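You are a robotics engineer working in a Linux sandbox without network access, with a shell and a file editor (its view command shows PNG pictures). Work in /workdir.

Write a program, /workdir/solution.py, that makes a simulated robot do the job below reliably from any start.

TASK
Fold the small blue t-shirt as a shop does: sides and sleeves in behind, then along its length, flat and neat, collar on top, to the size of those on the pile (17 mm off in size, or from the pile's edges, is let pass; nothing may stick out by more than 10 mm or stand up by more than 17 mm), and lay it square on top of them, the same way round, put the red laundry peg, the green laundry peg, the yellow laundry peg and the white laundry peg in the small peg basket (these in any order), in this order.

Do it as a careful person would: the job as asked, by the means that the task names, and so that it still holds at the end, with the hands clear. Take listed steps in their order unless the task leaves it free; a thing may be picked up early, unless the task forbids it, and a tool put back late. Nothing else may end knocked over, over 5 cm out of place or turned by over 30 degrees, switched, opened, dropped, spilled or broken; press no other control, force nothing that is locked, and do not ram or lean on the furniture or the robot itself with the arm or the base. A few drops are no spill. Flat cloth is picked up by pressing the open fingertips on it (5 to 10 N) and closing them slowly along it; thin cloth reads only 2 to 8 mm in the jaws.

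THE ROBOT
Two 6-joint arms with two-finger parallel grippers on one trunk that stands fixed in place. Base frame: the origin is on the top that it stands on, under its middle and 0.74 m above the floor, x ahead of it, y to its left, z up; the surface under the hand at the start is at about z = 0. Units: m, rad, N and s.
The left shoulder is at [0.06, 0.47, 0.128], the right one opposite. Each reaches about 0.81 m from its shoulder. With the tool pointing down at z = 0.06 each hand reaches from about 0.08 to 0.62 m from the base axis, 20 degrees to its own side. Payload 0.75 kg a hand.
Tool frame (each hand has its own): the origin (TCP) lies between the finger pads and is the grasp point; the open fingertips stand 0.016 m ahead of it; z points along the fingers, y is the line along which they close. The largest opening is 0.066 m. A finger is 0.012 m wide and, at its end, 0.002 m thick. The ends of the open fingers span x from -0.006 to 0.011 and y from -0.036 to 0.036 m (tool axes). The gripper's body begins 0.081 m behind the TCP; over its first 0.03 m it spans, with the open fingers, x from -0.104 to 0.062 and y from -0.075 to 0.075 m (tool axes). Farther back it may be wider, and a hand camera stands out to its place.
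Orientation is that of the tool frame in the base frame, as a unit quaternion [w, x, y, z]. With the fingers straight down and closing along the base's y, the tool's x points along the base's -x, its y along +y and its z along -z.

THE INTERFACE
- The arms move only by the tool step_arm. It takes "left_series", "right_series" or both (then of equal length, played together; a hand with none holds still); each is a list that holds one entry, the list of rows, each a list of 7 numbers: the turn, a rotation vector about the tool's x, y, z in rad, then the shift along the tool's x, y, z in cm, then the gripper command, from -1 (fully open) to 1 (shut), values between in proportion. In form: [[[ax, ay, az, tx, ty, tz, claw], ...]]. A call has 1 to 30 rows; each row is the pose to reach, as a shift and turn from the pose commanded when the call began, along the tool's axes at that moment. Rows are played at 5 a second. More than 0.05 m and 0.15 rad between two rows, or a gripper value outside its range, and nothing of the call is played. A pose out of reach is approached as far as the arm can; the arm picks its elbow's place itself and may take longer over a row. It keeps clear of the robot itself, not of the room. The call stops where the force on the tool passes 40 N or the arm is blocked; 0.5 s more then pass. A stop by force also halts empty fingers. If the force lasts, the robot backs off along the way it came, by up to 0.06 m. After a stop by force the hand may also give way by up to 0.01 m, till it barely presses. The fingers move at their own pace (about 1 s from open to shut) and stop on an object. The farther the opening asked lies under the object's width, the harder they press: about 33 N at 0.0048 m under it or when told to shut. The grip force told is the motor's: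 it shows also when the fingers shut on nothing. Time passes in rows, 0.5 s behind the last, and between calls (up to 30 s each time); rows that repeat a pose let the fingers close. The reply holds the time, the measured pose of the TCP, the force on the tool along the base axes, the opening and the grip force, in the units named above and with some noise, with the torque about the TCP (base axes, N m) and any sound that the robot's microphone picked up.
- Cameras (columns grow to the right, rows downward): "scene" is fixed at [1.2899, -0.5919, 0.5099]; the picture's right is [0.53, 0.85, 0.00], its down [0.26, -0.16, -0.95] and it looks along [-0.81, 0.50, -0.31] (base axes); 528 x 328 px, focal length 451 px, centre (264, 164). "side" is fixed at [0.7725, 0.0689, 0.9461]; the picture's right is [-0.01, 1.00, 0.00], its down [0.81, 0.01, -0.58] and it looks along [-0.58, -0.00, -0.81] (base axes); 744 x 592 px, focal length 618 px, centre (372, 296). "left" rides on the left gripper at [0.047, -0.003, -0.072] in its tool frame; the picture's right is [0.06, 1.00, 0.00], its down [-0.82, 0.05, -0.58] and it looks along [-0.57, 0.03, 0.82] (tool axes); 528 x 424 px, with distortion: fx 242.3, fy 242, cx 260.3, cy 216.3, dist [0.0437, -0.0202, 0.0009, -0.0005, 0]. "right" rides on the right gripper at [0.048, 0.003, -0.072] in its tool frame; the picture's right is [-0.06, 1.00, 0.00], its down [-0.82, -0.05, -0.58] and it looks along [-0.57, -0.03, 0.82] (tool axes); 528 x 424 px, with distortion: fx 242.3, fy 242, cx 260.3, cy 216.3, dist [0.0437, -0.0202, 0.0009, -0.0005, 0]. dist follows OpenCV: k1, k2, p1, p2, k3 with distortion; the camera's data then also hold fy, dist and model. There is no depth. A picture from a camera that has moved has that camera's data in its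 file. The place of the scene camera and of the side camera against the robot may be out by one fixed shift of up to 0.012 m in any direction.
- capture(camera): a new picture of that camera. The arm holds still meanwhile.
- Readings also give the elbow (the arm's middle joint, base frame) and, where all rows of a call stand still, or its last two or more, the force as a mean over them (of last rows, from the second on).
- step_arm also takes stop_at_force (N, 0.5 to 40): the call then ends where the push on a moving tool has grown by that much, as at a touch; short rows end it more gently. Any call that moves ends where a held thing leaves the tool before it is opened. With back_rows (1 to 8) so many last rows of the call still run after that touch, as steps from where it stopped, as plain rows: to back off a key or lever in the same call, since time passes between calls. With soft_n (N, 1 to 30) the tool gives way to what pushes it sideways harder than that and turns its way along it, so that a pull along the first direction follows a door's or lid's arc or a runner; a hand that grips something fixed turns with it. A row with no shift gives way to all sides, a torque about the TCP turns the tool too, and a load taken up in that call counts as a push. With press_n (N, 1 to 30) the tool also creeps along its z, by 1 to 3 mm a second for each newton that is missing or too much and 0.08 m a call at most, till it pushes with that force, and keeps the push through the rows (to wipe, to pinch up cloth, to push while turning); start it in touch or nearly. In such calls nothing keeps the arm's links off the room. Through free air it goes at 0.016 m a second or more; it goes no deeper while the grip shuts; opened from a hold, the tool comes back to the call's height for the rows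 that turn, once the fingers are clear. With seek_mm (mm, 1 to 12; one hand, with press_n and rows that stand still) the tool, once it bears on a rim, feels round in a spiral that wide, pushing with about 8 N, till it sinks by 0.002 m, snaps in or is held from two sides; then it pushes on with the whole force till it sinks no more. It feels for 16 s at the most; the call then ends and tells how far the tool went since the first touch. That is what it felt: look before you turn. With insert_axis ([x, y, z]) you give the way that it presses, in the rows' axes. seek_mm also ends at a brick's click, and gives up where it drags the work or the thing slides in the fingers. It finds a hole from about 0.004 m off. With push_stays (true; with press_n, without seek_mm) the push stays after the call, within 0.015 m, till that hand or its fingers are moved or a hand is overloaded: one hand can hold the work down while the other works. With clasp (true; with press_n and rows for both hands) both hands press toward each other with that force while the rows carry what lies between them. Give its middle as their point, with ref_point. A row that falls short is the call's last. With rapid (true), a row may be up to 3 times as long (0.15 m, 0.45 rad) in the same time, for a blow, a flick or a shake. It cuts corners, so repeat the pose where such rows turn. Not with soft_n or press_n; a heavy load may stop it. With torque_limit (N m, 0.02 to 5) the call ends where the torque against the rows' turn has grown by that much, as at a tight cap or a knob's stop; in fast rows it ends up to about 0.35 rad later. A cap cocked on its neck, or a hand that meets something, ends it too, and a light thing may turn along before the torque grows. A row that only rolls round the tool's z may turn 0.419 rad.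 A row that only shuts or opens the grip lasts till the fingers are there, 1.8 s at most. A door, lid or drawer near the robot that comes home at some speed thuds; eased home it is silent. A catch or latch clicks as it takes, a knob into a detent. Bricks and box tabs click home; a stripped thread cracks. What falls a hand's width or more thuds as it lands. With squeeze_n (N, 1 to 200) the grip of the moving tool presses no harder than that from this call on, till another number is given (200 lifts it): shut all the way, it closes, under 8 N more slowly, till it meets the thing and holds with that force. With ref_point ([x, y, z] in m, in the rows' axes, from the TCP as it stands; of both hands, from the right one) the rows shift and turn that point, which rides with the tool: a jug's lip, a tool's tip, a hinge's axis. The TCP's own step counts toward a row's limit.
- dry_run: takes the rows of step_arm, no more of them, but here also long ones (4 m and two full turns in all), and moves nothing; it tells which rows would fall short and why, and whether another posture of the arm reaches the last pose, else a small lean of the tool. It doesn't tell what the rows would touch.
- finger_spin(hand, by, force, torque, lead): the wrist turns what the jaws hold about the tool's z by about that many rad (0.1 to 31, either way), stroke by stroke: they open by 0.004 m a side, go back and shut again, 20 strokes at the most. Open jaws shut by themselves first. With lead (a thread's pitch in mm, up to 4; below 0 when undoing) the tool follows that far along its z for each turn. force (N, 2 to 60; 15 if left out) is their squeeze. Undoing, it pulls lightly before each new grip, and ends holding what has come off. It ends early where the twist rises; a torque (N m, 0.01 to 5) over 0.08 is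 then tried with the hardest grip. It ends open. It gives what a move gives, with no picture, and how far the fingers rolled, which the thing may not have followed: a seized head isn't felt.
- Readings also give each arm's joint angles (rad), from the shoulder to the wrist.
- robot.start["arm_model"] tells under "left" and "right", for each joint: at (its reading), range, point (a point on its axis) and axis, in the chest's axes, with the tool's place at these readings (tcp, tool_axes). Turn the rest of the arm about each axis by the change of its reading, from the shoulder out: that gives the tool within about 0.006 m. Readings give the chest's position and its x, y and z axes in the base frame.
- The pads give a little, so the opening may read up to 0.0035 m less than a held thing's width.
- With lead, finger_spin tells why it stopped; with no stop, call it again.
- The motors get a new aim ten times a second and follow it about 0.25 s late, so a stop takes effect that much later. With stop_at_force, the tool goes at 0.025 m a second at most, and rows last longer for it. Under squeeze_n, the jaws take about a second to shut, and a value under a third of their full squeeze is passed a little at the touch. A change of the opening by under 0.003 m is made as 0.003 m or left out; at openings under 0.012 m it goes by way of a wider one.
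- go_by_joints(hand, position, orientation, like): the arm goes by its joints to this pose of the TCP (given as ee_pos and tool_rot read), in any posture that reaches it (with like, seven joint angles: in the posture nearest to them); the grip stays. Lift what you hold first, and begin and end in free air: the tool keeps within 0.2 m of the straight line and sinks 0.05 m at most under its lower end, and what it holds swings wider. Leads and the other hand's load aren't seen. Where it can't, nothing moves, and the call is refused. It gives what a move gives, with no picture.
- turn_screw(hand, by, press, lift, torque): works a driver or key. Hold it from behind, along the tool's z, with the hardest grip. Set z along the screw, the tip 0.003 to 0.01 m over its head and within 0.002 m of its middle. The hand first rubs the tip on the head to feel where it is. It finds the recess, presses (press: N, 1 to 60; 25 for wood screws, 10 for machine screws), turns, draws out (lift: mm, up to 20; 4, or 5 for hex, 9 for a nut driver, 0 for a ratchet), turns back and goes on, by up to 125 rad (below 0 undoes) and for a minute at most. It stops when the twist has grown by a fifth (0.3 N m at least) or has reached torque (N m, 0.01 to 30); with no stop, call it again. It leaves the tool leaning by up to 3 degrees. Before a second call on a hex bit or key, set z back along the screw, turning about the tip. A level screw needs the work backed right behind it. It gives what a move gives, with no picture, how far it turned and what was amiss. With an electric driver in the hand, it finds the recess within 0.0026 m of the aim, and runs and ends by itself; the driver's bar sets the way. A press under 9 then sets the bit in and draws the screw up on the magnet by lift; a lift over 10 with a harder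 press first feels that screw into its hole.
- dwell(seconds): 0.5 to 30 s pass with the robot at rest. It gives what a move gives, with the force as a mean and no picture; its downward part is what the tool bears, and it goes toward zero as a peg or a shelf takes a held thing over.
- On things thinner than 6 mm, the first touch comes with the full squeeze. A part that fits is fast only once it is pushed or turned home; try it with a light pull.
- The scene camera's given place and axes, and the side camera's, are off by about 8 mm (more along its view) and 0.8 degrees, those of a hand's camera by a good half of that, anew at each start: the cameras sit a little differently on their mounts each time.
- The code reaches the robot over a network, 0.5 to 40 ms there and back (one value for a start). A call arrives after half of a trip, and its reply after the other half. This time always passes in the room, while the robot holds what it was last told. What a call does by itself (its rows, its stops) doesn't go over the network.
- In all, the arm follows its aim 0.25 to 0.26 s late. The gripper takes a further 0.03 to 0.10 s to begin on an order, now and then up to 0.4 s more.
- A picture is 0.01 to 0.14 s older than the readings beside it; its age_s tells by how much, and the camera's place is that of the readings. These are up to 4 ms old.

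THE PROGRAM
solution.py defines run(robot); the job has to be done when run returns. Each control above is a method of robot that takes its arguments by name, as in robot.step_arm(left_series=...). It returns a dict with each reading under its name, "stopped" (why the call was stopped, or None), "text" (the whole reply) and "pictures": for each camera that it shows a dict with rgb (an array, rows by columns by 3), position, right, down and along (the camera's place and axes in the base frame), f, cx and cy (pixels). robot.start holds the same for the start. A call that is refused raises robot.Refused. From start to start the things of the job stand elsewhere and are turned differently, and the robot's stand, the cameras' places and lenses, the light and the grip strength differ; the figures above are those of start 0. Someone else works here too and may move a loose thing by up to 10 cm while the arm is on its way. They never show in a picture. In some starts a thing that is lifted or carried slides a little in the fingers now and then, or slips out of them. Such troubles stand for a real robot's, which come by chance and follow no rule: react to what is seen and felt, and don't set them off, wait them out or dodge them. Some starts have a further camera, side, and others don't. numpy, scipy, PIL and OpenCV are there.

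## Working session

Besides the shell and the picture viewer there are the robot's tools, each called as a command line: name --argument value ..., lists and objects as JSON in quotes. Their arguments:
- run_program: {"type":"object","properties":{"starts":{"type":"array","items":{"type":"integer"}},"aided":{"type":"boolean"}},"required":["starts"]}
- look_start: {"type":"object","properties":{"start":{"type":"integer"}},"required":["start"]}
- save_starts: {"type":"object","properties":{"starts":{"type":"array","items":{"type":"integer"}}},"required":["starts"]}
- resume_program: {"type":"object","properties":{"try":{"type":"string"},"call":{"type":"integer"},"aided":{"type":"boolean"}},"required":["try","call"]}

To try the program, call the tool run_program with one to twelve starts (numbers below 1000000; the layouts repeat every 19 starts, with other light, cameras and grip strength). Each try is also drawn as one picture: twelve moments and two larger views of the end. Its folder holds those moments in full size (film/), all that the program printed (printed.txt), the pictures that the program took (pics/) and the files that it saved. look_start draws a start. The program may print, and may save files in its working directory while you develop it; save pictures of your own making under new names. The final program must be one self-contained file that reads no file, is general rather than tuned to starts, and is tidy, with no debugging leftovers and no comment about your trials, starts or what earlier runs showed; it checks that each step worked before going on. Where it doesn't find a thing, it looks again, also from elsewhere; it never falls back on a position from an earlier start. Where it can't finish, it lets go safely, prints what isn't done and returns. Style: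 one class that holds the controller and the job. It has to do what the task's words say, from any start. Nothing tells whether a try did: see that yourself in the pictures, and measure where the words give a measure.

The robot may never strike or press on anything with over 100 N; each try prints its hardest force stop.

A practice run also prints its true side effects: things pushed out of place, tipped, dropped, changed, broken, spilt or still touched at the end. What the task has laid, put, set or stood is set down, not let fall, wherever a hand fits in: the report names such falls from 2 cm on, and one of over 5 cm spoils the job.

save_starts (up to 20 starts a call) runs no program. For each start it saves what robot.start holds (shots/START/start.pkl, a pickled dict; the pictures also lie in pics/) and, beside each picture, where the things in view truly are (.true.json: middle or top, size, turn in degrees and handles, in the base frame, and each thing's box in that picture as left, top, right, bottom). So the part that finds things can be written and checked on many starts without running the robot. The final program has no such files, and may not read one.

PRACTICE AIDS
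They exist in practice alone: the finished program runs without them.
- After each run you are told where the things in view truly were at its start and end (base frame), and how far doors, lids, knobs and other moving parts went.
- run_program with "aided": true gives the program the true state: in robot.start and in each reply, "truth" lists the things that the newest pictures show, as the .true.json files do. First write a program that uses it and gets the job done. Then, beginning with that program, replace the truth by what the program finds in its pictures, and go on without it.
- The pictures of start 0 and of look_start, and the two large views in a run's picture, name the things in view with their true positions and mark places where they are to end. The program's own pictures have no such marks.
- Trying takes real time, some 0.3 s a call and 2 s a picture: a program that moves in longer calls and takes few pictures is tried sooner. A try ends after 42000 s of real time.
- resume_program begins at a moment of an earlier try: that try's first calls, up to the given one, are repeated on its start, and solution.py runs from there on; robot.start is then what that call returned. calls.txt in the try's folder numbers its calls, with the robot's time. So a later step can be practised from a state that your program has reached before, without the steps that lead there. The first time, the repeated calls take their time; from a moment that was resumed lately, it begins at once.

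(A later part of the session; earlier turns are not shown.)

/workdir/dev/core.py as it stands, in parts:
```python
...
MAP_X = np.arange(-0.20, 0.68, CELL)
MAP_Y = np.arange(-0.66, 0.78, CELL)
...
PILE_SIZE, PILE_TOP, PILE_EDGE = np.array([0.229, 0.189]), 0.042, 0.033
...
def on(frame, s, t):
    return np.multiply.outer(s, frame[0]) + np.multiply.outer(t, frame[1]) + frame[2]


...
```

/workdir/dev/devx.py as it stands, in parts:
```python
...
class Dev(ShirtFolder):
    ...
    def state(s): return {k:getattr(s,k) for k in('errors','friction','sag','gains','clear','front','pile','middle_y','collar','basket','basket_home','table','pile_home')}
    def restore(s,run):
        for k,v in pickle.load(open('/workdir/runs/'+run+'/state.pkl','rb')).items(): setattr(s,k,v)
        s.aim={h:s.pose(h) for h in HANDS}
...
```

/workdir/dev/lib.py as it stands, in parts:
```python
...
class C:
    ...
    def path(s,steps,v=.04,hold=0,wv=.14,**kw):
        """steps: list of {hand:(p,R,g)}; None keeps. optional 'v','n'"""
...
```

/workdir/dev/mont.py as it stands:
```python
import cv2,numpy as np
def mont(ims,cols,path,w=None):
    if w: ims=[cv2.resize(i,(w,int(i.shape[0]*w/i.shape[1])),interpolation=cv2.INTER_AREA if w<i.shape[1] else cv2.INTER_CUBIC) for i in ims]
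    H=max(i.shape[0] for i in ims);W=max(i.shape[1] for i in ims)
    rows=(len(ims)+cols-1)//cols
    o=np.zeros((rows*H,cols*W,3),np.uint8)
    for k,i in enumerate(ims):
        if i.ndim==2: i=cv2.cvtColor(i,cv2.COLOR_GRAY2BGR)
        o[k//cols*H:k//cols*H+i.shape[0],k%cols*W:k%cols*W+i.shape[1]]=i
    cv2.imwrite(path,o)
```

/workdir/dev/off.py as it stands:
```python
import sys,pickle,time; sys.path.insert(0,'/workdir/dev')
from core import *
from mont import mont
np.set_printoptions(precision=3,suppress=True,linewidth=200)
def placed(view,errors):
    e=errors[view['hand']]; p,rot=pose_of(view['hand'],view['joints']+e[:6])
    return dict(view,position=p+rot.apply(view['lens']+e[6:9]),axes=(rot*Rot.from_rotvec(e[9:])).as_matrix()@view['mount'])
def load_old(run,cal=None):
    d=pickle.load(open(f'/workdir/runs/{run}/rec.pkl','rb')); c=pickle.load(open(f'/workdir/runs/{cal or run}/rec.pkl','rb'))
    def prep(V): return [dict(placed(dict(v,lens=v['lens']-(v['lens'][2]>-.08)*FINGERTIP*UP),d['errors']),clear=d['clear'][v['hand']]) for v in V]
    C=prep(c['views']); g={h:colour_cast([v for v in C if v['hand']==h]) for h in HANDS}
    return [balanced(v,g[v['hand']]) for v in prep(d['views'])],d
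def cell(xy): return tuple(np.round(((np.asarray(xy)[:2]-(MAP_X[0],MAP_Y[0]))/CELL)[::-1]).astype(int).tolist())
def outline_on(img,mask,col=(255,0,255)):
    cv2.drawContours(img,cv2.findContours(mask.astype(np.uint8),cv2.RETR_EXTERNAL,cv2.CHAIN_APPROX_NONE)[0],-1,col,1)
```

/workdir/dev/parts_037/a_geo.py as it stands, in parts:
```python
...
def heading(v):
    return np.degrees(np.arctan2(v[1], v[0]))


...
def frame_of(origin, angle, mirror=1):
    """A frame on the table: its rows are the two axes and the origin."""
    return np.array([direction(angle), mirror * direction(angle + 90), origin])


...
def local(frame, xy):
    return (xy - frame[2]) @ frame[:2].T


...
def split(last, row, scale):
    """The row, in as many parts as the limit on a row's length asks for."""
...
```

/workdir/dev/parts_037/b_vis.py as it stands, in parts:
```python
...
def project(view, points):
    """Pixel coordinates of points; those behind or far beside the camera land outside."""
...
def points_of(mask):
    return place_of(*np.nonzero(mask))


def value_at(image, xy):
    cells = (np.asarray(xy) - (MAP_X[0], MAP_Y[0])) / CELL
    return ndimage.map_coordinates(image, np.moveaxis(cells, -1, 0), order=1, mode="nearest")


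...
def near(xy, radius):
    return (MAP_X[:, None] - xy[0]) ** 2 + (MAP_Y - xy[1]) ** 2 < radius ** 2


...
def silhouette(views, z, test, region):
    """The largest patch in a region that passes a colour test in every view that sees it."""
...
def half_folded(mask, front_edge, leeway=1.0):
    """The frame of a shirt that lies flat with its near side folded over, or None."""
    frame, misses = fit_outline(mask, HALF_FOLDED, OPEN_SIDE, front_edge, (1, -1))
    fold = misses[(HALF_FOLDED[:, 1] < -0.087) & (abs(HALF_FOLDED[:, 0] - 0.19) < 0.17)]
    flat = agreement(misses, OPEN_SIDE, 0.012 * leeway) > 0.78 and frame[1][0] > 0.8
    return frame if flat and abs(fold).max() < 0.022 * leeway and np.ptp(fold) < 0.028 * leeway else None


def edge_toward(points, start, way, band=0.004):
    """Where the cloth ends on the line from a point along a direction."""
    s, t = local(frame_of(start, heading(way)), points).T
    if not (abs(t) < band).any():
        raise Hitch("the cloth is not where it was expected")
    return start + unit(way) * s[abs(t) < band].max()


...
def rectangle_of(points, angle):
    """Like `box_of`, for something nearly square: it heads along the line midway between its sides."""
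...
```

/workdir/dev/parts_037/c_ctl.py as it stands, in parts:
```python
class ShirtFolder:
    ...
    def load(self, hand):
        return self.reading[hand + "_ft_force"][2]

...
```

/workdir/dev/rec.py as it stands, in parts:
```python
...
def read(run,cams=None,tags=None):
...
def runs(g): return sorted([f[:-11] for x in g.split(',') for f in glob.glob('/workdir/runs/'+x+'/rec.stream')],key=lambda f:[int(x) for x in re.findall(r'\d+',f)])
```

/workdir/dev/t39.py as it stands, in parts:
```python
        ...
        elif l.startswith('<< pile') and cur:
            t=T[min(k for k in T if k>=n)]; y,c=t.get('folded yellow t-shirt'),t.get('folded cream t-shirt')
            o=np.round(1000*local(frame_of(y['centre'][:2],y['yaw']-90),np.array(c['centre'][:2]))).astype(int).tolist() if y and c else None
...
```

```bash
cd /workdir; for r in runs/037_start*; do echo -n "${r: -3} "; grep ONPILE $r/log.txt | tail -1 | sed 's/yellow \[.*\] [0-9.]* cream/cream/; s/ONPILE stack[0-9]*//' | cut -c1-170 | tr -d '\n'; grep "<< see_packet" $r/log.txt | tail -1 | sed 's/.*@[-0-9.]*//'; done; cat dev/t37.py | head -30
```

```text
138  [[115,-79],[104,87],[-100,88],[-98,-88]] neck [-107,10] top 0.076 cream ('[-5,-1]', 0.0) [232,189] heights[58,64,69,72,74] out5 True
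139  [[111,82],[-110,72],[-98,-89],[115,-84]] neck [-109,6] top 0.073 cream ('[-4,-3]', 3.0) [231,182] heights[58,64,70,72,72] out6 True
140  [[121,-82],[113,80],[-103,82],[-94,-94]] neck [-108,-6] top 0.074 cream ('[-7,-1]', -1.0) [231,184] heights[60,63,70,74,74] out5 True
141  [[112,84],[-93,89],[-117,-72],[112,-79]] neck [-107,-25] top 0.071 cream ('[-7,3]', -1.0) [234,183] heights[57,64,69,70,70] out4 True
142  [[110,-78],[105,79],[-92,90],[-103,-90]] neck [-101,-26] top 0.075 cream ('[-12,-7]', -2.0) [225,185] heights[63,69,74,76,76] out6 True
143  [[109,82],[-109,75],[-87,-84],[111,-80]] neck [-114,1] top 0.076 cream ('[-5,2]', -1.0) [236,190] heights[60,66,70,74,74] out6 True
144  [[110,-85],[105,85],[-96,89],[-98,-72]] neck [-104,-4] top 0.075 cream ('[-10,-8]', 0.0) [226,185] heights[58,63,69,70,70] out5 True
145  [[114,-73],[100,85],[-117,59],[-95,-85]] neck [-106,10] top 0.076 cream ('[-7,0]', -2.0) [226,182] heights[62,69,72,75,76] out5 True
146  [[112,-73],[108,79],[-104,72],[-101,-84]] neck [-113,-1] top 0.075 cream ('[-11,-1]', -2.0) [232,185] heights[62,68,72,74,75] out7 True
147  [[120,72],[-89,86],[-96,-87],[119,-77]] neck [-106,-2] top 0.076 cream ('[-7,3]', -2.0) [228,185] heights[58,64,70,74,74] out8 True
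148  [[118,-78],[112,85],[-92,90],[-107,-91]] neck [-108,-25] top 0.073 cream ('[-6,5]', 0.0) [231,187] heights[58,64,69,72,72] out9 True
149  [[116,77],[-98,78],[-103,-92],[111,-80]] neck [-101,-31] top 0.073 cream ('[-6,4]', 0.0) [230,185] heights[60,66,70,72,74] out8 True
import sys,re,glob; sys.path.insert(0,'/workdir/dev')
from core import *
for f in sorted(glob.glob('/workdir/runs/'+sys.argv[1]+'/log.txt')):
    pile=None; on_=None; tab=None; out=[]; fresh=False
    for l in open(f):
        m=re.match(r'<< pile frame\[(-?\d+),(-?\d+)\]@(\S+)',l)
        if m: pile=frame_of((int(m[1])/1e3,int(m[2])/1e3),float(m[3]))
        if l.startswith('ONPILE'): on_=re.search(r'(\[\[.*\]\]) neck (\S+) top (\S+)',l)
        m=re.match(r'>> lay_on_pile.*Pframe\S+@(\S+) (\S+)',l)
        if m: tab=m[2]+'@'+m[1]
        m=re.match(r'<< smooth\d+ Pframe\[(-?\d+),(-?\d+)\]@(\S+) \[(\d+),(\d+)\] heights\[(.*)\] out(\d+)',l)
        if m and on_:
            c=local(pile,np.array([int(m[1]),int(m[2])])/1e3)*1e3; T=np.array(eval(on_[1])); h=eval(m[6])
            e=T[1]-T[0]; a=wrap(heading(e),90); sz=sorted([np.linalg.norm(T[1]-T[0]),np.linalg.norm(T[2]-T[1])])[::-1]
            print(f[-10:-8],'tab',tab,'| own c',c.round().astype(int),'a%.1f'%wrap(float(m[3])-heading(pile[0])),m[4],m[5],'up',h[-1]-h[1],'out',m[7],'| true c',T.mean(0).round().astype(int),'a%.1f'%a,np.round(sz).astype(int),'top',on_[3]); on_=None
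```

View /workdir/runs/037_start138/film.png

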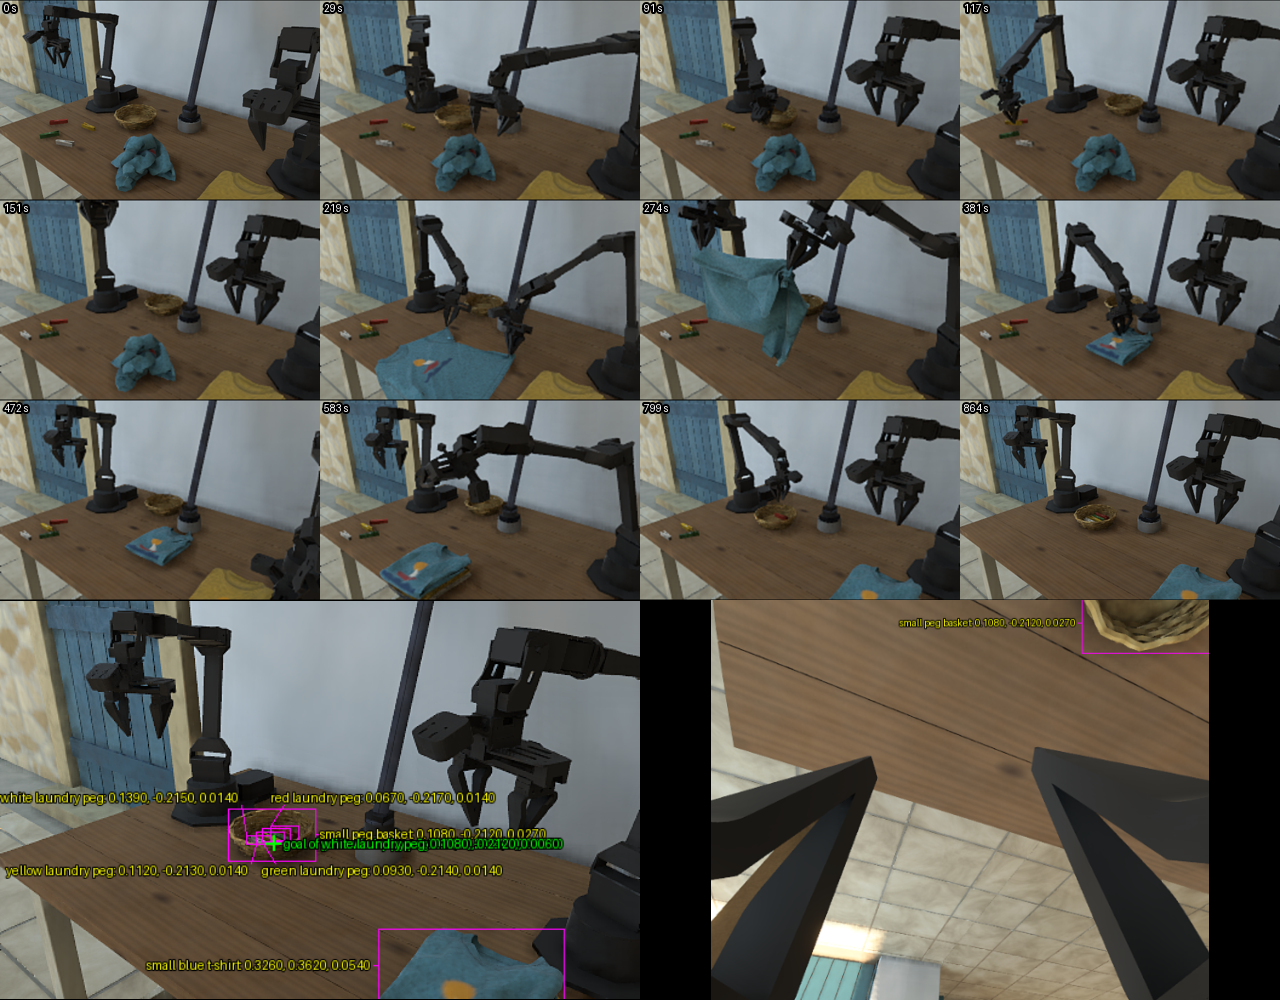

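```bash
cd /workdir; cat dev/hm.py; cat dev/rec.py; python dev/t37.py '037_start*'
```

```text
# hm.py runs tags : plane-sweep height maps from the close views
import sys; sys.path.insert(0,'/workdir/dev')
from off import *
import rec as REC
def heights(views,c,zs,r=.15,win=9):
    xs,ys=np.arange(c[0]-r,c[0]+r,CELL),np.arange(c[1]-r,c[1]+r,CELL); costs=[]; pics=[]
    for z in zs:
        F=[];S=[];P=[]
        for v in views:
            p,s=top_view(v,z,xs,ys); g=np.log(p.astype(np.float32)+8); g=cv2.GaussianBlur(g,(0,0),.7)-cv2.GaussianBlur(g,(0,0),4)
            g/=np.sqrt(cv2.GaussianBlur((g*g).sum(-1),(0,0),4)+1e-4)[...,None]; F.append(g); S.append(grown(s,-.008)); P.append(p)
        F=np.array(F); S=np.array(S)[...,None].astype(np.float32); n=S.sum(0); m=(F*S).sum(0)/np.maximum(n,1)
        var=(((F-m)**2*S).sum(0)/np.maximum(n-1,1)).sum(-1); var[n[...,0]<2]=.8
        costs.append(cv2.GaussianBlur(var,(0,0),win/2.5)); pics.append((np.array(P)*S).sum(0)/np.maximum(n,1))
    k=cv2.medianBlur(np.argmin(costs,0).astype(np.uint8),5)
    return zs[k],np.take_along_axis(np.array(pics),k[None,...,None],0)[0].astype(np.uint8)
if __name__=='__main__':
    tags=sys.argv[2].split(','); ims=[]
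    for run in REC.runs(sys.argv[1]):
        cur=None; G={}
        for r in REC.read(run,('mark','view')):
            if r['cam']=='mark': cur=r['tag']
            elif cur in tags: G.setdefault(cur,[]).append(r)
        for t,R in G.items():
            V=[r['pic'] for r in R]; c=points_of(silhouette(V[:1],.05 if t.startswith('stack') else .02,is_blue,np.ones((len(MAP_X),len(MAP_Y)),bool))).mean(0)
            base=.042*t.startswith('stack'); H,P=heights(V,c,np.arange(-.004,base+.056,.0015))
            col=cv2.applyColorMap(np.clip((H-base)/.05*255,0,255).astype(np.uint8),cv2.COLORMAP_TURBO); b=grown(is_blue(P),-.006)
            a,col=[cv2.resize(i,None,fx=1.6,fy=1.6) for i in (P[:,:,::-1],col)]
            cv2.putText(a,f"{run.split('/')[-1]} {t} "+str(np.round(np.percentile(H[b]-base,[10,50,90,99])*1000).astype(int)),(2,12),0,.4,(255,255,255),1); ims+=[a,col]
    mont(ims,int(sys.argv[3]) if len(sys.argv)>3 else 6,'/workdir/dev/a.png')
import pickle,glob,re,zlib,cv2,numpy as np
def read(run,cams=None,tags=None):
    out=[]
    for name in sorted(glob.glob(run+'/rec.stream*')):
        with open(name,'rb') as f:
            while 1:
                try: r=pickle.load(f)
                except Exception: break
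                if (cams is None or r['cam'] in cams) and (tags is None or r['tag'] in tags):
                    p=r.get('pic')
                    if p is not None and p['rgb'].ndim<3:
                        p['rgb']=cv2.imdecode(p['rgb'],1)[:,:,::-1].copy()
                        if 'clear' in p: p['clear']=cv2.imdecode(p['clear'],0)
                    if isinstance(r.get('mask'),bytes): r['mask']=np.frombuffer(zlib.decompress(r['mask']),np.uint8)
                    out.append(r)
    return out
def runs(g): return sorted([f[:-11] for x in g.split(',') for f in glob.glob('/workdir/runs/'+x+'/rec.stream')],key=lambda f:[int(x) for x in re.findall(r'\d+',f)])
38 tab [231,179]@0.5 | own c [1 1] a-0.3 232 190 up 11 out 6 | true c [6 2] a3.8 [204 165] top 0.076
39 tab [237,176]@-4.0 | own c [ 4 -3] a0.9 235 186 up 8 out 8 | true c [ 6 -4] a3.2 [220 162] top 0.073
40 tab [224,182]@-1.5 | own c [1 6] a-4.8 221 201 up 10 out 6 | true c [13  7] a-9.7 [206 190] top 0.076
40 tab [228,183]@0.4 | own c [-14 -10] a-0.4 218 191 up 9 out 18 | true c [-13  -5] a1.4 [205 161] top 0.081
40 tab [236,175]@1.4 | own c [ 3 -2] a-0.4 239 184 up 10 out 6 | true c [10 -2] a4.6 [215 161] top 0.075
41 tab [233,174]@4.2 | own c [3 2] a-1.9 237 183 up 6 out 4 | true c [5 6] a1.1 [204 161] top 0.073
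42 tab [227,171]@2.0 | own c [2 0] a-1.6 227 184 up 7 out 6 | true c [ 5 -1] a1.5 [197 156] top 0.075
43 tab [232,181]@-2.9 | own c [0 3] a-0.2 237 194 up 8 out 6 | true c [ 6 -2] a0.4 [218 161] top 0.075
44 tab [226,178]@3.8 | own c [2 2] a-2.8 229 185 up 9 out 6 | true c [6 3] a1.0 [202 168] top 0.075
45 tab [235,174]@-5.8 | own c [ 3 -3] a0.7 235 196 up 8 out 11 | true c [  4 -14] a0.4 [238 161] top 0.073
45 tab [225,176]@-1.7 | own c [ 2 -1] a-0.3 227 182 up 7 out 6 | true c [ 1 -4] a4.3 [218 158] top 0.076
46 tab [228,172]@2.0 | own c [-1 -1] a0.2 232 186 up 11 out 6 | true c [ 4 -2] a2.6 [212 153] top 0.075
47 tab [232,190]@1.1 | own c [-6  6] a-3.4 227 210 up 9 out 14 | true c [-4 -4] a-0.8 [208 162] top 0.074
47 tab [239,171]@-0.5 | own c [ 6 -1] a-1.1 231 187 up 11 out 9 | true c [14 -2] a-0.8 [213 147] top 0.076
48 tab [232,173]@2.6 | own c [ 1 -1] a1.1 233 189 up 11 out 9 | true c [8 1] a1.4 [205 162] top 0.073
49 tab [233,189]@-1.2 | own c [-4 14] a-8.6 227 190 up 11 out 5 | true c [ 6 12] a-5.7 [195 162] top 0.076
49 tab [232,178]@3.2 | own c [1 3] a-0.7 232 186 up 7 out 8 | true c [ 7 -4] a-1.8 [213 156] top 0.074
```

```bash
cd /workdir; cat > dev/fs.py <<'EOF'
# fs.py runs [which] : top views of the stacks (last, or all 'smoothed') with the pile's outline
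import sys,re; sys.path.insert(0,'/workdir/dev')
from off import *
import rec as REC
from hm import heights
ims=[]; size=int(sys.argv[2]); which=sys.argv[3] if len(sys.argv)>3 else 'last'
for run in REC.runs(sys.argv[1]):
    cur=None; G={}
    for r in REC.read(run,('mark','view')):
        if r['cam']=='mark': cur=r['tag']
        elif cur and cur!='end': G.setdefault(cur,[]).append(r)
    tags=[t for t in G if t.startswith('stack')][-1:] if which=='last' else [t for t in G if run[-3:]+':'+t in which.split(',')]
    for t in tags:
        V=[r['pic'] for r in G[t]]; st=t.startswith('stack'); base=.042*st
        m=silhouette(V,base+.015,is_blue,np.ones((len(MAP_X),len(MAP_Y)),bool)); y=G[t][0]['truth'].get('folded yellow t-shirt')
        f,sz=rectangle_of(points_of(m),y['yaw']-90 if st else 0); k=size/.30
        s_,t_=np.meshgrid((np.arange(size)-size/2)/k,(np.arange(size)-size/2)/k,indexing='ij'); P=np.dstack([on(f,s_,t_),np.full(s_.shape,base+.018)]).astype(np.float32)
        im=np.median([cv2.remap(v['rgb'],project(v,P),None,cv2.INTER_CUBIC) for v in V[:1]],0).astype(np.uint8)[:,:,::-1].copy()
        mm_=value_at(m.astype(np.float32),P[...,:2])>.5; cv2.drawContours(im,cv2.findContours(mm_.astype(np.uint8),cv2.RETR_EXTERNAL,cv2.CHAIN_APPROX_NONE)[0],-1,(255,255,255),1)
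        c=(PILE_SIZE*k/2).astype(int); cv2.rectangle(im,(size//2-c[1],size//2-c[0]),(size//2+c[1],size//2+c[0]),(0,0,255),1)
        cv2.putText(im,f"{run[-3:]} {t} {np.round(sz*1000).astype(int)}",(2,12),0,.45,(0,255,255),1); ims.append(im)
mont(ims,int(sys.argv[4]) if len(sys.argv)>4 else 4,'/workdir/dev/a.png')
EOF
python dev/fs.py '037_start*' 310
```

```text
(no output)
```

View /workdir/dev/a.png

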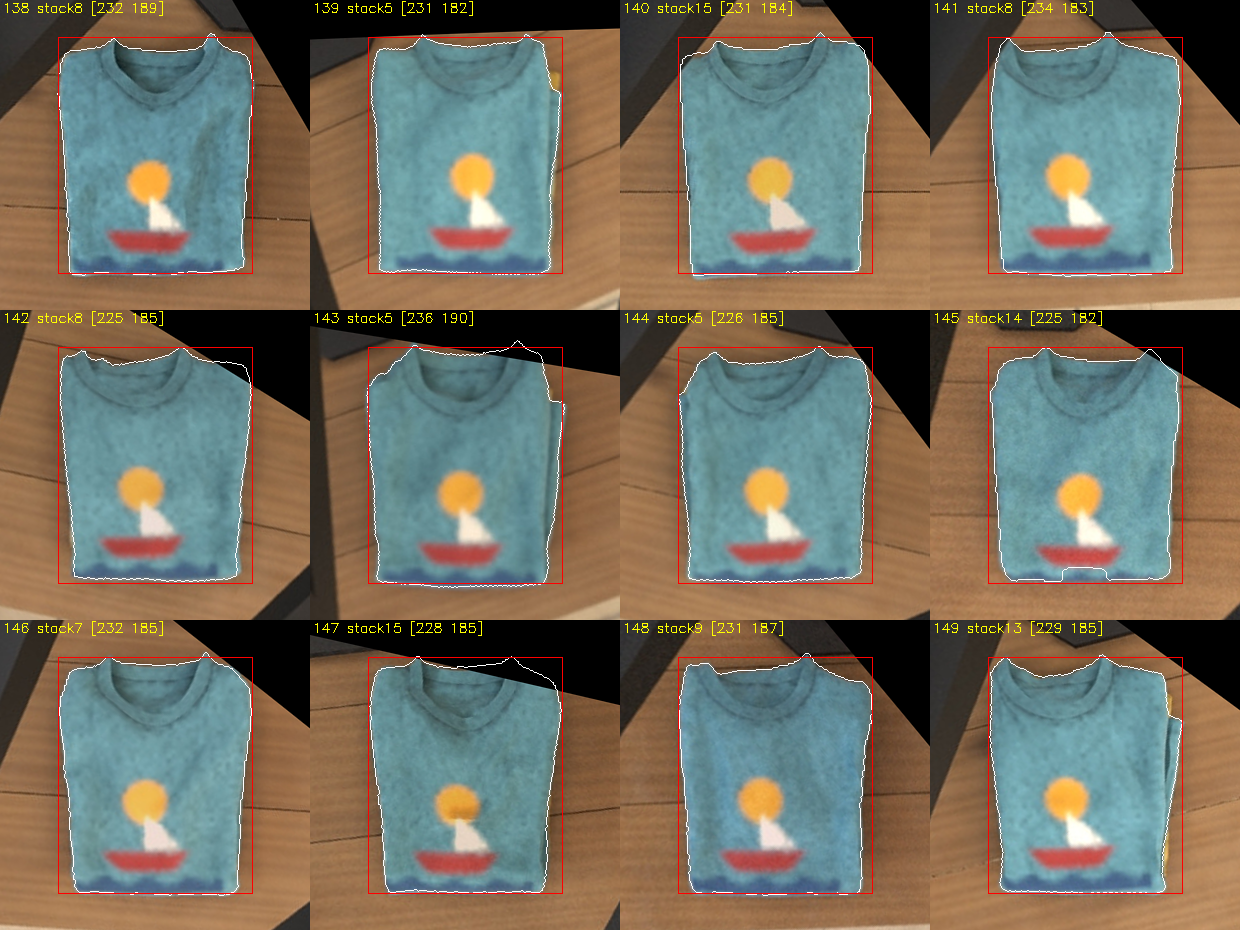

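```bash
cd /workdir; cat > dev/t40.py <<'EOF'
# t40.py runs : widths along the strip / packet through the stages
import sys,re,pickle; sys.path.insert(0,'/workdir/dev')
from off import *
import rec as REC
SH=(len(MAP_X),len(MAP_Y))
def widths(P,f,S):
    out=[]
    for s in S:
        try: out.append([local(f,edge_toward(P,on(f,s,0),k*f[1]))[1] for k in(1,-1)])
        except Hitch: out.append([np.nan]*2)
    return np.array(out)
I=lambda v:' '.join('%3.0f'%(1000*x) for x in v)
for run in REC.runs(sys.argv[1]):
    front=pickle.load(open(run+'/state.pkl','rb'))['front']; L=open(run+'/log.txt').read().split('\n')
    R=REC.read(run,('mark','view','mask')); M={r['tag']:np.unpackbits(r['mask'])[:SH[0]*SH[1]].reshape(SH)>0 for r in R if r['cam']=='mask'}
    G={}; cur=None
    for r in R:
        if r['cam']=='mark': cur=r['tag']
        elif r['cam']=='view' and cur and cur!='end': G.setdefault(cur,[]).append(r['pic'])
    st=None; lines=[]
    for l in L:
        if l.startswith('>> fold_second'): st='half'; lines=[]
        if l.startswith('>> turn_strip'): st='strip'
        if l.startswith('>> spread'): st=None
        m=re.match(r'(see\d+) ',l)
        if m and st=='half':
            f=half_folded(M[m[1]],front,1.4)
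            if f is not None: w=widths(points_of(M[m[1]]),f,[.04,.12,.2,.28,.36]); lines.append(f'half {heading(f[0]):4.0f} crease {I(w[:,1])}')
            st=None
        elif m and st=='strip':
            P=points_of(M[m[1]]); lastP=P
        m=re.match(r'<< see_strip\d+ \(frame\[(-?\d+),(-?\d+)\]@(\S+)',l)
        if m:
            f=frame_of((int(m[1])/1e3,int(m[2])/1e3),float(m[3])); w=widths(lastP,f,[.03,.1,.2,.3,.37]); s=f'strip {I(w[:,0]-w[:,1])}'
            if lines and lines[-1].startswith('strip') and len(lines)>2: lines[-1]=s
            else: lines.append(s)
        m=re.match(r'(CORNERS|ONPILE) (\w+)',l)
        if m: tag=m[2]; neck=re.search(r'neck (\S+)',l)
        m=re.match(r'<< smooth\d+ Pframe\[(-?\d+),(-?\d+)\]@(\S+)',l)
        if m:
            f=frame_of((int(m[1])/1e3,int(m[2])/1e3),float(m[3])); z=.057 if tag[0]=='s' else .015
            w=widths(points_of(silhouette(G[tag],z,is_blue,near(f[2],.22))),f,[.095,.05,0,-.04,-.08]); lines.append(f'{tag[:4]} {I(w[:,0]-w[:,1])}'+(' '+neck[1] if neck else ''))
            if tag[0]=='s': print(run[-3:],' | '.join(lines))
EOF
python dev/t40.py '037_start*,034_start*'
```

```text
t98 half   87 crease -94 -92 -94 -100 -109 | strip 174 171 167 167 168 | strip 183 173 165 167 167 | pack 170 173 171 174 167 | stac 165 167 174 180 183 [-100,-21]
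t99 half   90 crease -89 -90 -92 -97 -108 | strip 162 161 159 159 167 | strip 163 160 159 162 167 | pack 165 168 171 176 166 | stac 162 167 176 183 175 [-105,-19]
100 half  -88 crease -101 -96 -102 -103 -108 | strip 170 162 162 164 168 | strip 177 167 166 168 165 | pack 173 171 171 174 167 | stac 168 168 174 179 177 [-107,20]
101 half   89 crease -80 -84 -88 -91 -101 | strip 168 165 165 164 168 | strip 170 169 164 167 168 | pack 170 177 177 180 173 | stac 164 172 180 194 188 [-107,0]
102 half   91 crease -85 -87 -87 -87 -98 | strip 173 174 172 168 172 | strip 176 177 170 168 167 | pack 177 177 178 180 166 | stac 170 176 183 189 180 [-104,8]
104 half   89 crease -92 -90 -95 -98 -102 | strip 171 168 168 165 165 | strip 176 168 170 167 164 | pack 171 175 178 177 165 | stac 168 173 183 191 176 [-106,-12]
105 half   91 crease -78 -79 -81 -84 -92 | strip 173 170 169 168 169 | strip 174 171 168 168 164 | pack 171 176 179 182 160 | stac 171 177 185 191 174 [-108,-18]
107 half   86 crease -90 -93 -95 -101 -110 | strip 165 164 165 164 165 | strip 171 166 163 163 167 | pack 168 168 176 180 167 | stac 164 176 187 193 198 [-114,-10]
109 half   87 crease -92 -95 -99 -105 -110 | strip 170 168 167 165 168 | strip 174 173 170 167 170 | pack 178 179 182 186 168 | stac 174 179 189 198 179 [-112,-30]
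138 half   93 crease -96 -93 -91 -91 -93 | strip 175 175 173 167 169 | strip 177 177 174 170 164 | pack 176 176 177 176 165 | stac 168 171 179 185 186 [-106,9]
139 half  -87 crease -93 -97 -99 -101 -107 | strip 167 167 164 167 168 | strip 168 167 164 168 167 | pack 169 169 170 173 161 | stac 163 166 174 182 173 [-109,4]
140 half   93 crease -84 -85 -86 -89 -95 | strip 173 169 165 166 170 | strip 176 175 170 167 166 | pack 168 170 171 173 182 | stac 168 176 189 195 198 [-103,-3]
140 half   89 crease -86 -86 -86 -87 -90 | strip 167 164 161 155 155 | strip 173 170 162 158 153 | pack 168 170 180 180 155 | stac 164 174 186 188 182 [-107,-29]
140 half  -91 crease -86 -85 -89 -91 -95 | strip 168 164 164 161 162 | strip 173 171 165 165 165 | pack 168 167 170 173 168 | stac 165 168 174 182 182 [-108,-7]
141 half   87 crease -97 -98 -102 -107 -114 | strip 168 165 164 167 164 | strip 171 167 162 168 162 | pack 166 166 169 173 164 | stac 165 167 176 182 180 [-105,-26]
142 half   87 crease -97 -98 -102 -106 -111 | strip 162 162 162 164 168 | strip 167 165 162 165 167 | pack 165 164 165 168 162 | stac 159 164 173 180 182 [-100,-27]
143 half  -90 crease -89 -87 -88 -93 -97 | strip 177 170 165 165 165 | strip 178 172 164 168 163 | pack 170 170 175 179 159 | stac 165 174 183 191 173 [-114,3]
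144 half  -90 crease -90 -87 -90 -89 -90 | strip 173 168 170 170 165 | strip 177 170 171 171 162 | pack 170 172 172 173 158 | stac 168 168 176 182 176 [-103,-5]
145 half  -87 crease -99 -98 -101 -104 -113 | strip 162 159 156 167 162 | strip 164 161 158 167 162 | pack 163 167 169 172 160 | stac 162 170 179 189 174 [-102,0]
145 half  -89 crease -82 -84 -90 -93 -103 | strip 162 161 161 164 167 | strip 166 161 163 165 161 | pack 168 167 168 171 167 | stac 165 165 171 180 177 [-106,10]
146 half   89 crease -83 -85 -89 -90 -100 | strip 171 164 164 162 168 | strip 168 166 165 165 167 | pack 164 167 168 171 162 | stac 159 165 174 183 182 [-113,-3]
147 half   87 crease -96 -103 -107 -109 -115 | strip 168 167 168 168 170 | strip 169 169 166 169 169 | pack 176 179 183 189 168 | stac 168 183 200 212 179 [-113,-35]
147 half   88 crease -86 -90 -92 -94 -102 | strip 167 162 161 161 168 | strip 168 167 161 164 164 | pack 162 168 168 170 164 | stac 158 159 171 183 183 [-104,-2]
148 half   89 crease -101 -100 -101 -103 -107 | strip 165 165 165 165 168 | strip 170 168 164 165 167 | pack 169 170 169 170 159 | stac 167 170 174 183 185 [-108,-24]
149 half  -89 crease -93 -90 -92 -94 -101 | strip 170 167 167 165 167 | strip 176 168 167 165 165 | pack 168 173 182 185 156 | stac 165 169 181 187 187 [-109,19]
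149 half   87 crease -92 -93 -100 -101 -108 | strip 164 165 161 168 164 | strip 167 162 162 167 165 | pack 162 163 167 173 157 | stac 158 164 177 185 170 [-100,-33]
```

```bash
cd /workdir; for r in runs/034_start* runs/037_start*; do awk -v R=${r: -3} '/^>> lay_on_pile/{on=1; s=""; next} on&&/ step /{ if (match($0,/w[0-9.]+ \|/)) a=substr($0,RSTART+1,RLENGTH-3); if (match($0,/w[0-9.]+ *$/)) b=substr($0,RSTART+1,RLENGTH-1); if (a+0<12) s=s" "a"/"b } /SNAP lay_on_pile/{on=0} /^<< smooth/&&s!=""{print R,s,$3,$4,$6,$7; s=""}' $r/log.txt; done; grep -h -B3 -A1 "!! calibrate" runs/037_start143/log.txt | cut -c1-420; grep -h "^!! pinch.*early" runs/037_start140/log.txt | cut -c1-200
```

```text
100  6.5/6.5  6.3/6.3  Pframe[444,-4]@0.2 [231,186] out6 True
101  7.0/6.2  7.0/6.2  Pframe[442,5]@1.9 [236,197] out10 True
102  4.8/5.1  4.8/5.1  Pframe[434,-1]@0.9 [227,191] out5 True
104  6.5/6.8  6.5/6.8  Pframe[440,-4]@1.0 [234,195] out8 True
105  5.9/5.9  4.6/5.9  Pframe[444,12]@2.1 [229,192] out4 True
107  4.5/3.5  4.5/3.5  Pframe[439,-6]@4.5 [232,200] out13 True
109  3.8/6.4  3.6/6.4  Pframe[442,7]@0.8 [241,199] out10 True
t98  6.0/6.2  4.8/6.2  Pframe[443,-5]@0.8 [232,185] out7 True
t99  6.2/5.1  6.2/4.7  Pframe[440,1]@1.6 [230,188] out7 True
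138  6.5/4.9  6.5/4.9  Pframe[441,5]@2.2 [232,190] out6 True
139  6.5/6.7  6.3/6.5  Pframe[437,9]@2.9 [235,186] out8 True
140  7.6/2.9  7.6/2.9  Pframe[437,6]@-2.1 [221,201] out6 True
140  2.3/3.8  2.3/3.6  Pframe[420,-4]@2.5 [218,191] out18 False
140  5.6/6.1  5.6/6.1  Pframe[439,-9]@2.4 [239,184] out6 True
141  6.8/7.1  6.8/7.1  Pframe[419,-6]@0.5 [237,183] out4 True
142  6.8/5.0  6.8/5.0  Pframe[441,6]@1.1 [227,184] out6 True
143  7.0/4.7  7.0/4.7  Pframe[438,3]@1.5 [237,194] out6 True
144  6.9/6.3  6.9/6.3  Pframe[440,-2]@-1.0 [229,185] out6 True
145  6.4/4.3  6.3/4.3  Pframe[438,3]@2.7 [235,196] out11 True
145  5.0/6.6  5.0/6.4  Pframe[438,7]@1.8 [227,182] out6 True
146  7.3/7.0  7.3/7.0  Pframe[439,8]@2.5 [232,186] out6 True
147  3.8/4.1  3.8/4.0  Pframe[438,14]@-1.2 [227,210] out14 True
147  4.7/6.1  4.7/6.1  Pframe[445,2]@1.0 [231,187] out9 True
148  6.7/6.3  6.7/6.1  Pframe[412,-1]@2.9 [233,189] out9 True
149  4.6/1.6  4.6/1.6  Pframe[434,2]@-5.9 [227,190] out5 True
149  4.6/4.7  4.6/4.6  Pframe[438,1]@2.0 [232,186] out8 True
TEXT clock: 4.5 left_ee_pos: [0.3925, 0.091, 0.278] left_tool_rot: [0.022, 0.171, 0.985, -0.02] left_ft_force: [0.4, -1.0, 0.9] left_wrist_torque: [0.08, 0.0, 0.06] left_gripper_width: 0.0659 left_gripper_force: 0.1 left_joint angles: [0.85, 0.843, 0.0, 0.024, 0.003, 2.215, 0.506] left_elbow: [0.2339, 0.272, 0.283] right_ee_pos: [0.2981, -0.3616, 0.2796] right_tool_rot: [-0.008, -0.213, 0.977, 0.0] rig
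#4 go_b t 5.7 r1    
#5 go_b t 6.4 r1    
!! calibrate1: Hitch the move ended early (stopped in row 7 (left hand): the arm was blocked; the commanded pose is now the measured one)
#6 SNAP x1 c[313,108,33] top0.107 open0.2 oc[[311,42,2],[328,70,1],[292,180,1],[342,30,1]] n[0.279,0.062,0.03]
!! pinch26: Hitch the move ended early (stopped in row 1 (right hand): the held thing left the tool; the commanded pose is now the measured one)
!! pinch41: Hitch the move ended early (stopped in row 1 (left hand): the held thing left the tool; the commanded pose is now the measured one)
```

```bash
cd /workdir; head -8 runs/037_start143/log.txt | cut -c1-200; f=runs/037_start144/log.txt; awk '/^<< turn_strip/{on=1} /^!! fold_length|SNAP fold_length/{on=0} on&&!/rapid|SNAP/' $f | cut -c1-170 | head -30; for r in runs/037_start*; do awk -v R=${r: -3} '/^<< turn_strip/{on=1;n=0} on&&/ step /&&!/rapid/{l[n++]=$0; if (match($0,/w[0-9]\.[0-9] \|/)) {print R, substr(l[n-2],index(l[n-2],"|")), "=>", substr($0,RSTART,4), substr($0,length($0)-5); on=0}}' $r/log.txt; done | cut -c1-170
```

```text
#1 go_b t 0.9 r1    
#2 go_b t 1.6 r0    
>> calibrate1 t=1.6 real=1 #2 ()
#3 step t 4.5 r2 stopped in row 7 (left hand): the arm was blocked; the commanded pose is now the measured one  rapid | l [393,90,262] e[93,-270,-3] F[0.4,-1.0,0.9] w65.9 | r [298,-362,264] e[-2,-2,-1
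TEXT clock: 4.5 left_ee_pos: [0.3925, 0.091, 0.278] left_tool_rot: [0.022, 0.171, 0.985, -0.02] left_ft_force: [0.4, -1.0, 0.9] left_wrist_torque: [0.08, 0.0, 0.06] left_gripper_width: 0.0659 left_gri
#4 go_b t 5.7 r1    
#5 go_b t 6.4 r1    
!! calibrate1: Hitch the move ended early (stopped in row 7 (left hand): the arm was blocked; the commanded pose is now the measured one)
<< turn_strip1 frame[70,2]@-2.5
>> pinch6 t=331.0 real=1280 #202 ({left:([465,54,0] yaw-93lean[-1, -28] [0,0]) right:([459,-85,0] yaw88lean[1, 28] [0,0])} 0.036)
#204 step t 333.5 r5    | l [464,56,20] e[-1,2,-6] F[2.0,-0.3,5.9] w35.6 | r [461,-87,24] e[2,-1,-2] F[3.6,1.2,4.1] w36.0 
#205 step t 334.4 r12    | l [467,52,9] e[2,-2,9] F[1.3,-0.5,9.8] w35.6 | r [458,-83,8] e[-1,3,8] F[3.9,1.8,12.2] w36.0 
#206 step t 335.1 r10    | l [467,52,9] e[2,-3,10] F[0.3,1.2,11.4] w35.6 | r [458,-82,8] e[-1,3,8] F[3.6,1.2,13.0] w36.0 
#207 step t 342.7 r111    | l [465,52,12] e[0,-2,0] F[-1.5,0.0,-3.6] w4.6 | r [456,-83,8] e[-3,3,-4] F[-3.1,-1.7,-5.1] w0.0 
!! pinch6: Hitch the fingers are empty
<< turn_strip2 frame[74,-1]@-1.5
>> pinch7 t=365.5 real=1511 #230 ({left:([468,59,0] yaw-92lean[-1, -28] [0,0]) right:([464,-81,0] yaw88lean[1, 28] [0,0])} 0.036)
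#232 step t 368.0 r3    | l [466,59,21] e[-2,0,-5] F[1.1,-0.8,4.5] w35.6 | r [462,-84,23] e[-2,-3,-3] F[1.9,0.2,3.6] w35.6 
#233 step t 368.9 r7    | l [471,57,8] e[3,-2,8] F[1.0,-0.4,10.0] w35.6 | r [465,-78,7] e[1,3,7] F[2.5,1.1,10.8] w35.6 
#234 step t 376.1 r87    | l [470,58,10] e[3,-1,-2] F[0.0,-0.3,-4.7] w5.0 | r [464,-76,9] e[0,4,-3] F[-4.7,-2.7,-4.9] w0.0 
!! pinch7: Hitch the fingers are empty
<< turn_strip3 frame[77,-4]@0.5
>> pinch8 t=399.9 real=1704 #258 ({left:([468,69,0] yaw-90lean[0, -28] [0,0]) right:([469,-71,0] yaw90lean[0, 28] [0,0])} 0.036)
#260 step t 402.4 r4    | l [470,71,22] e[2,2,-4] F[1.6,-0.5,3.7] w35.6 | r [469,-71,22] e[0,0,-4] F[2.2,0.9,4.2] w36.0 
#261 step t 403.4 r7    | l [469,67,8] e[1,-3,8] F[2.2,0.7,10.9] w36.0 | r [470,-69,8] e[0,2,8] F[3.9,1.5,10.5] w36.0 
#262 step t 406.3 r33    | l [465,67,8] e[-3,-2,-4] F[-0.5,0.1,-5.1] w4.6 | r [467,-70,8] e[-2,0,-4] F[5.8,4.4,-5.2] w0.0 
!! pinch8: Hitch the fingers are empty
<< turn_strip4 frame[75,1]@0.0
>> pinch9 t=429.7 real=1861 #285 ({left:([466,71,0] yaw-90lean[0, -28] [0,0]) right:([466,-69,0] yaw90lean[0, 28] [0,0])} 0.036)
#287 step t 432.2 r3    | l [466,75,23] e[0,4,-3] F[2.2,0.5,4.6] w36.0 | r [468,-70,22] e[2,-1,-4] F[2.3,0.9,3.6] w35.6 
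#288 step t 433.1 r9    | l [468,68,7] e[1,-3,7] F[0.3,0.7,10.1] w36.0 | r [467,-68,8] e[0,2,8] F[5.2,1.3,12.0] w35.6 
#289 step t 440.8 r90    | l [465,68,9] e[-1,-2,-3] F[-1.0,-0.3,-5.1] w6.3 | r [463,-68,8] e[-3,1,-4] F[-0.9,-0.3,-5.6] w1.7 
#290 step t 445.4 r51    | l [115,69,31] e[0,-2,3] F[1.4,-0.6,3.7] w5.9 | r [116,-68,34] e[1,1,6] F[1.8,1.4,3.4] w1.7 
#291 step t 448.3 r23    | l [233,198,220] e[-2,-3,0] F[-3.4,1.7,-5.4] w22.1 | r [234,-199,223] e[0,1,3] F[-3.4,-3.3,-5.7] w21.8 
138 | l [454,84,6] e[3,0,6] F[3.5,-1.7,10.8] w35.7 | r [459,-56,7] e[3,0,7] F[2.2,1.4,11.0] w36.3  => w3.2  w2.9 
139 | l [459,62,10] e[2,-3,10] F[3.0,-0.9,11.7] w35.7 | r [454,-73,6] e[1,2,6] F[1.9,0.6,9.9] w36.1  => w4.2  w4.2 
140 | l [451,84,7] e[2,-3,7] F[0.5,0.0,10.2] w36.4 | r [457,-50,7] e[1,2,7] F[7.9,4.7,14.7] w36.2  => w2.3  w2.7 
140 | l [461,86,5] e[3,-2,6] F[4.6,-2.6,12.7] w36.2 | r [469,-55,5] e[7,-3,5] F[8.6,4.1,11.2] w35.6  => w4.0  w4.1 
140 | l [458,58,7] e[1,-1,8] F[5.7,-5.8,10.3] w36.2 | r [457,-81,6] e[3,0,7] F[1.9,-1.1,12.4] w36.4  => w4.9  w3.1 
141 | l [442,73,6] e[2,-1,8] F[-2.3,2.1,11.5] w36.0 | r [445,-62,10] e[1,3,10] F[-1.1,-1.1,12.0] w36.0  => w4.0  w2.5 
142 | l [462,73,8] e[2,-1,8] F[1.4,-2.4,10.3] w35.6 | r [464,-63,9] e[2,3,9] F[1.6,-0.5,10.0] w35.6  => w4.0  w2.2 
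143 | l [460,45,7] e[0,-1,7] F[5.5,-2.2,10.0] w35.9 | r [453,-91,7] e[1,2,7] F[1.9,0.7,9.8] w36.3  => w4.0  w2.5 
144 | l [467,52,9] e[2,-3,10] F[0.3,1.2,11.4] w35.6 | r [458,-82,8] e[-1,3,8] F[3.6,1.2,13.0] w36.0  => w4.6  w0.0 
144 | l [471,57,8] e[3,-2,8] F[1.0,-0.4,10.0] w35.6 | r [465,-78,7] e[1,3,7] F[2.5,1.1,10.8] w35.6  => w5.0  w0.0 
144 | l [469,67,8] e[1,-3,8] F[2.2,0.7,10.9] w36.0 | r [470,-69,8] e[0,2,8] F[3.9,1.5,10.5] w36.0  => w4.6  w0.0 
144 | l [468,68,7] e[1,-3,7] F[0.3,0.7,10.1] w36.0 | r [467,-68,8] e[0,2,8] F[5.2,1.3,12.0] w35.6  => w6.3  w1.7 
145 | l [460,59,8] e[1,-2,8] F[-0.7,1.4,10.4] w35.8 | r [456,-80,5] e[0,-1,5] F[4.3,0.9,10.5] w36.5  => w3.9  w2.8 
145 | l [462,47,7] e[1,-2,7] F[3.5,-3.1,10.5] w36.3 | r [452,-90,6] e[1,1,6] F[3.0,0.6,9.6] w36.1  => w3.9  w1.1 
146 | l [464,79,8] e[3,-1,9] F[-3.3,0.5,10.4] w35.7 | r [464,-58,8] e[1,2,9] F[0.8,-0.9,11.9] w36.0  => w3.8  w2.4 
147 | l [461,67,8] e[2,-3,8] F[-9.2,7.7,10.9] w35.6 | r [461,-67,10] e[1,3,10] F[4.1,3.7,14.1] w35.8  => w4.1  w2.3 
147 | l [455,79,8] e[1,-2,8] F[3.0,-0.4,10.0] w36.2 | r [460,-57,8] e[1,2,8] F[2.9,2.5,12.0] w35.6  => w4.7  w4.0 
148 | l [434,74,6] e[1,-3,10] F[4.0,-0.5,11.6] w36.2 | r [442,-61,6] e[4,1,9] F[2.8,1.9,12.6] w35.8  => w3.7  w1.8 
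149 | l [459,56,9] e[1,-2,9] F[1.9,-0.1,10.4] w35.7 | r [456,-81,7] e[2,2,7] F[1.9,1.6,12.3] w36.1  => w4.0  w3.9 
149 | l [455,73,7] e[2,-3,8] F[-3.7,4.8,10.5] w36.1 | r [459,-63,8] e[3,1,9] F[-3.1,-2.5,10.9] w35.7  => w4.6  w2.0 
```

```bash
cd /workdir; sed -n 9,16p runs/037_start143/log.txt | cut -c1-200;  sed -n 4p runs/034_start105/log.txt | cut -c1-250; python - <<'EOF'
import pickle,glob,numpy as np
np.set_printoptions(precision=2,suppress=True,linewidth=200)
for n in range(19):
    try: s=pickle.load(open(f'/workdir/shots/{n}/start.pkl','rb'))
    except Exception as e: continue
    print(n,np.array(s['left_ee_pos']),np.array(s['left_joint angles'])[[3,5]],np.array(s['right_ee_pos']),np.array(s['right_joint angles'])[[3,5]])
EOF
head -5 runs/037_start143/calls.txt | cut -c1-200
```

```text
#6 SNAP x1 c[313,108,33] top0.107 open0.2 oc[[311,42,2],[328,70,1],[292,180,1],[342,30,1]] n[0.279,0.062,0.03]
calibrate: the move ended early (stopped in row 7 (left hand): the arm was blocked; the commanded pose is now the measured one)
>> let_go1 t=6.4 real=5 #6 ()
#7 step t 7.5 r1    | l [394,90,260] e[1,0,-2] F[8.1,-8.0,8.8] w65.9 | r [296,-363,262] e[-2,-1,-1] F[4.1,0.9,6.1] w65.9 
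#8 SNAP let_go1 c[313,108,33] top0.107 open0.2 oc[[311,42,2],[328,70,1],[292,180,1],[342,30,1]] n[0.279,0.062,0.03]
>> calibrate2 t=7.5 real=6 #8 ()
#9 step t 9.5 r1   rapid | l [298,362,265] e[-2,2,0] F[10.0,-5.7,5.1] w65.9 | r [297,-361,262] e[-3,-1,-3] F[-1.7,-1.9,-4.6] w65.9 
#10 step t 11.4 r1    | l [300,222,263] e[0,2,-2] F[-7.1,8.7,-9.2] w65.9 | r [298,-221,262] e[-2,-1,-3] F[-8.0,-8.5,-8.6] w65.9 
#3 step t 3.2 r1   rapid | l [297,362,264] e[-3,2,-1] F[10.1,-5.2,5.0] w66.0 | r [300,-360,265] e[0,0,0] F[9.0,4.9,7.0] w66.0 
0 [0.4  0.47 0.2 ] [1.73 1.49] [ 0.28 -0.31  0.36] [1.33 2.01]
1 [0.4  0.47 0.2 ] [1.73 1.49] [ 0.29 -0.35  0.33] [1.5  1.92]
2 [0.4  0.47 0.31] [1.34 1.84] [ 0.33 -0.31  0.31] [1.42 1.85]
3 [0.4  0.47 0.31] [1.35 1.84] [ 0.35 -0.39  0.31] [1.47 1.84]
4 [0.29 0.01 0.24] [0.45 1.99] [ 0.34 -0.4   0.3 ] [1.56 1.8 ]
5 [0.4  0.47 0.29] [1.44 1.76] [ 0.34 -0.39  0.29] [1.59 1.77]
6 [0.35 0.05 0.23] [0.51 1.97] [ 0.42 -0.36  0.24] [1.45 1.63]
7 [0.35 0.06 0.24] [0.68 1.89] [ 0.41 -0.3   0.24] [1.42 1.64]
8 [0.29 0.01 0.24] [0.47 1.98] [ 0.37 -0.43  0.3 ] [1.46 1.82]
9 [0.35 0.04 0.24] [0.24 2.09] [ 0.29 -0.21  0.3 ] [1.36 1.81]
10 [0.29 0.   0.24] [0.24 2.1 ] [ 0.27 -0.23  0.33] [1.32 1.91]
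11 [0.29 0.01 0.24] [0.38 2.02] [ 0.35 -0.3   0.26] [1.53 1.68]
12 [0.29 0.01 0.24] [0.37 2.03] [ 0.29 -0.31  0.35] [1.34 1.99]
13 [0.29 0.02 0.24] [0.55 1.95] [ 0.31 -0.28  0.31] [1.43 1.83]
14 [0.35 0.05 0.24] [0.49 1.98] [ 0.28 -0.22  0.33] [1.28 1.91]
15 [0.4  0.47 0.26] [1.52 1.69] [ 0.27 -0.38  0.27] [1.86 1.72]
16 [0.35 0.07 0.24] [0.71 1.88] [ 0.39 -0.32  0.24] [1.52 1.62]
17 [0.29 0.02 0.24] [0.56 1.94] [ 0.4  -0.43  0.27] [1.47 1.71]
18 [0.4  0.47 0.29] [1.43 1.78] [ 0.33 -0.39  0.29] [1.59 1.78]
1 0.9 s go_by_joints
2 1.6 s go_by_joints
3 4.5 s step_arm
4 5.7 s go_by_joints
5 6.4 s go_by_joints
```

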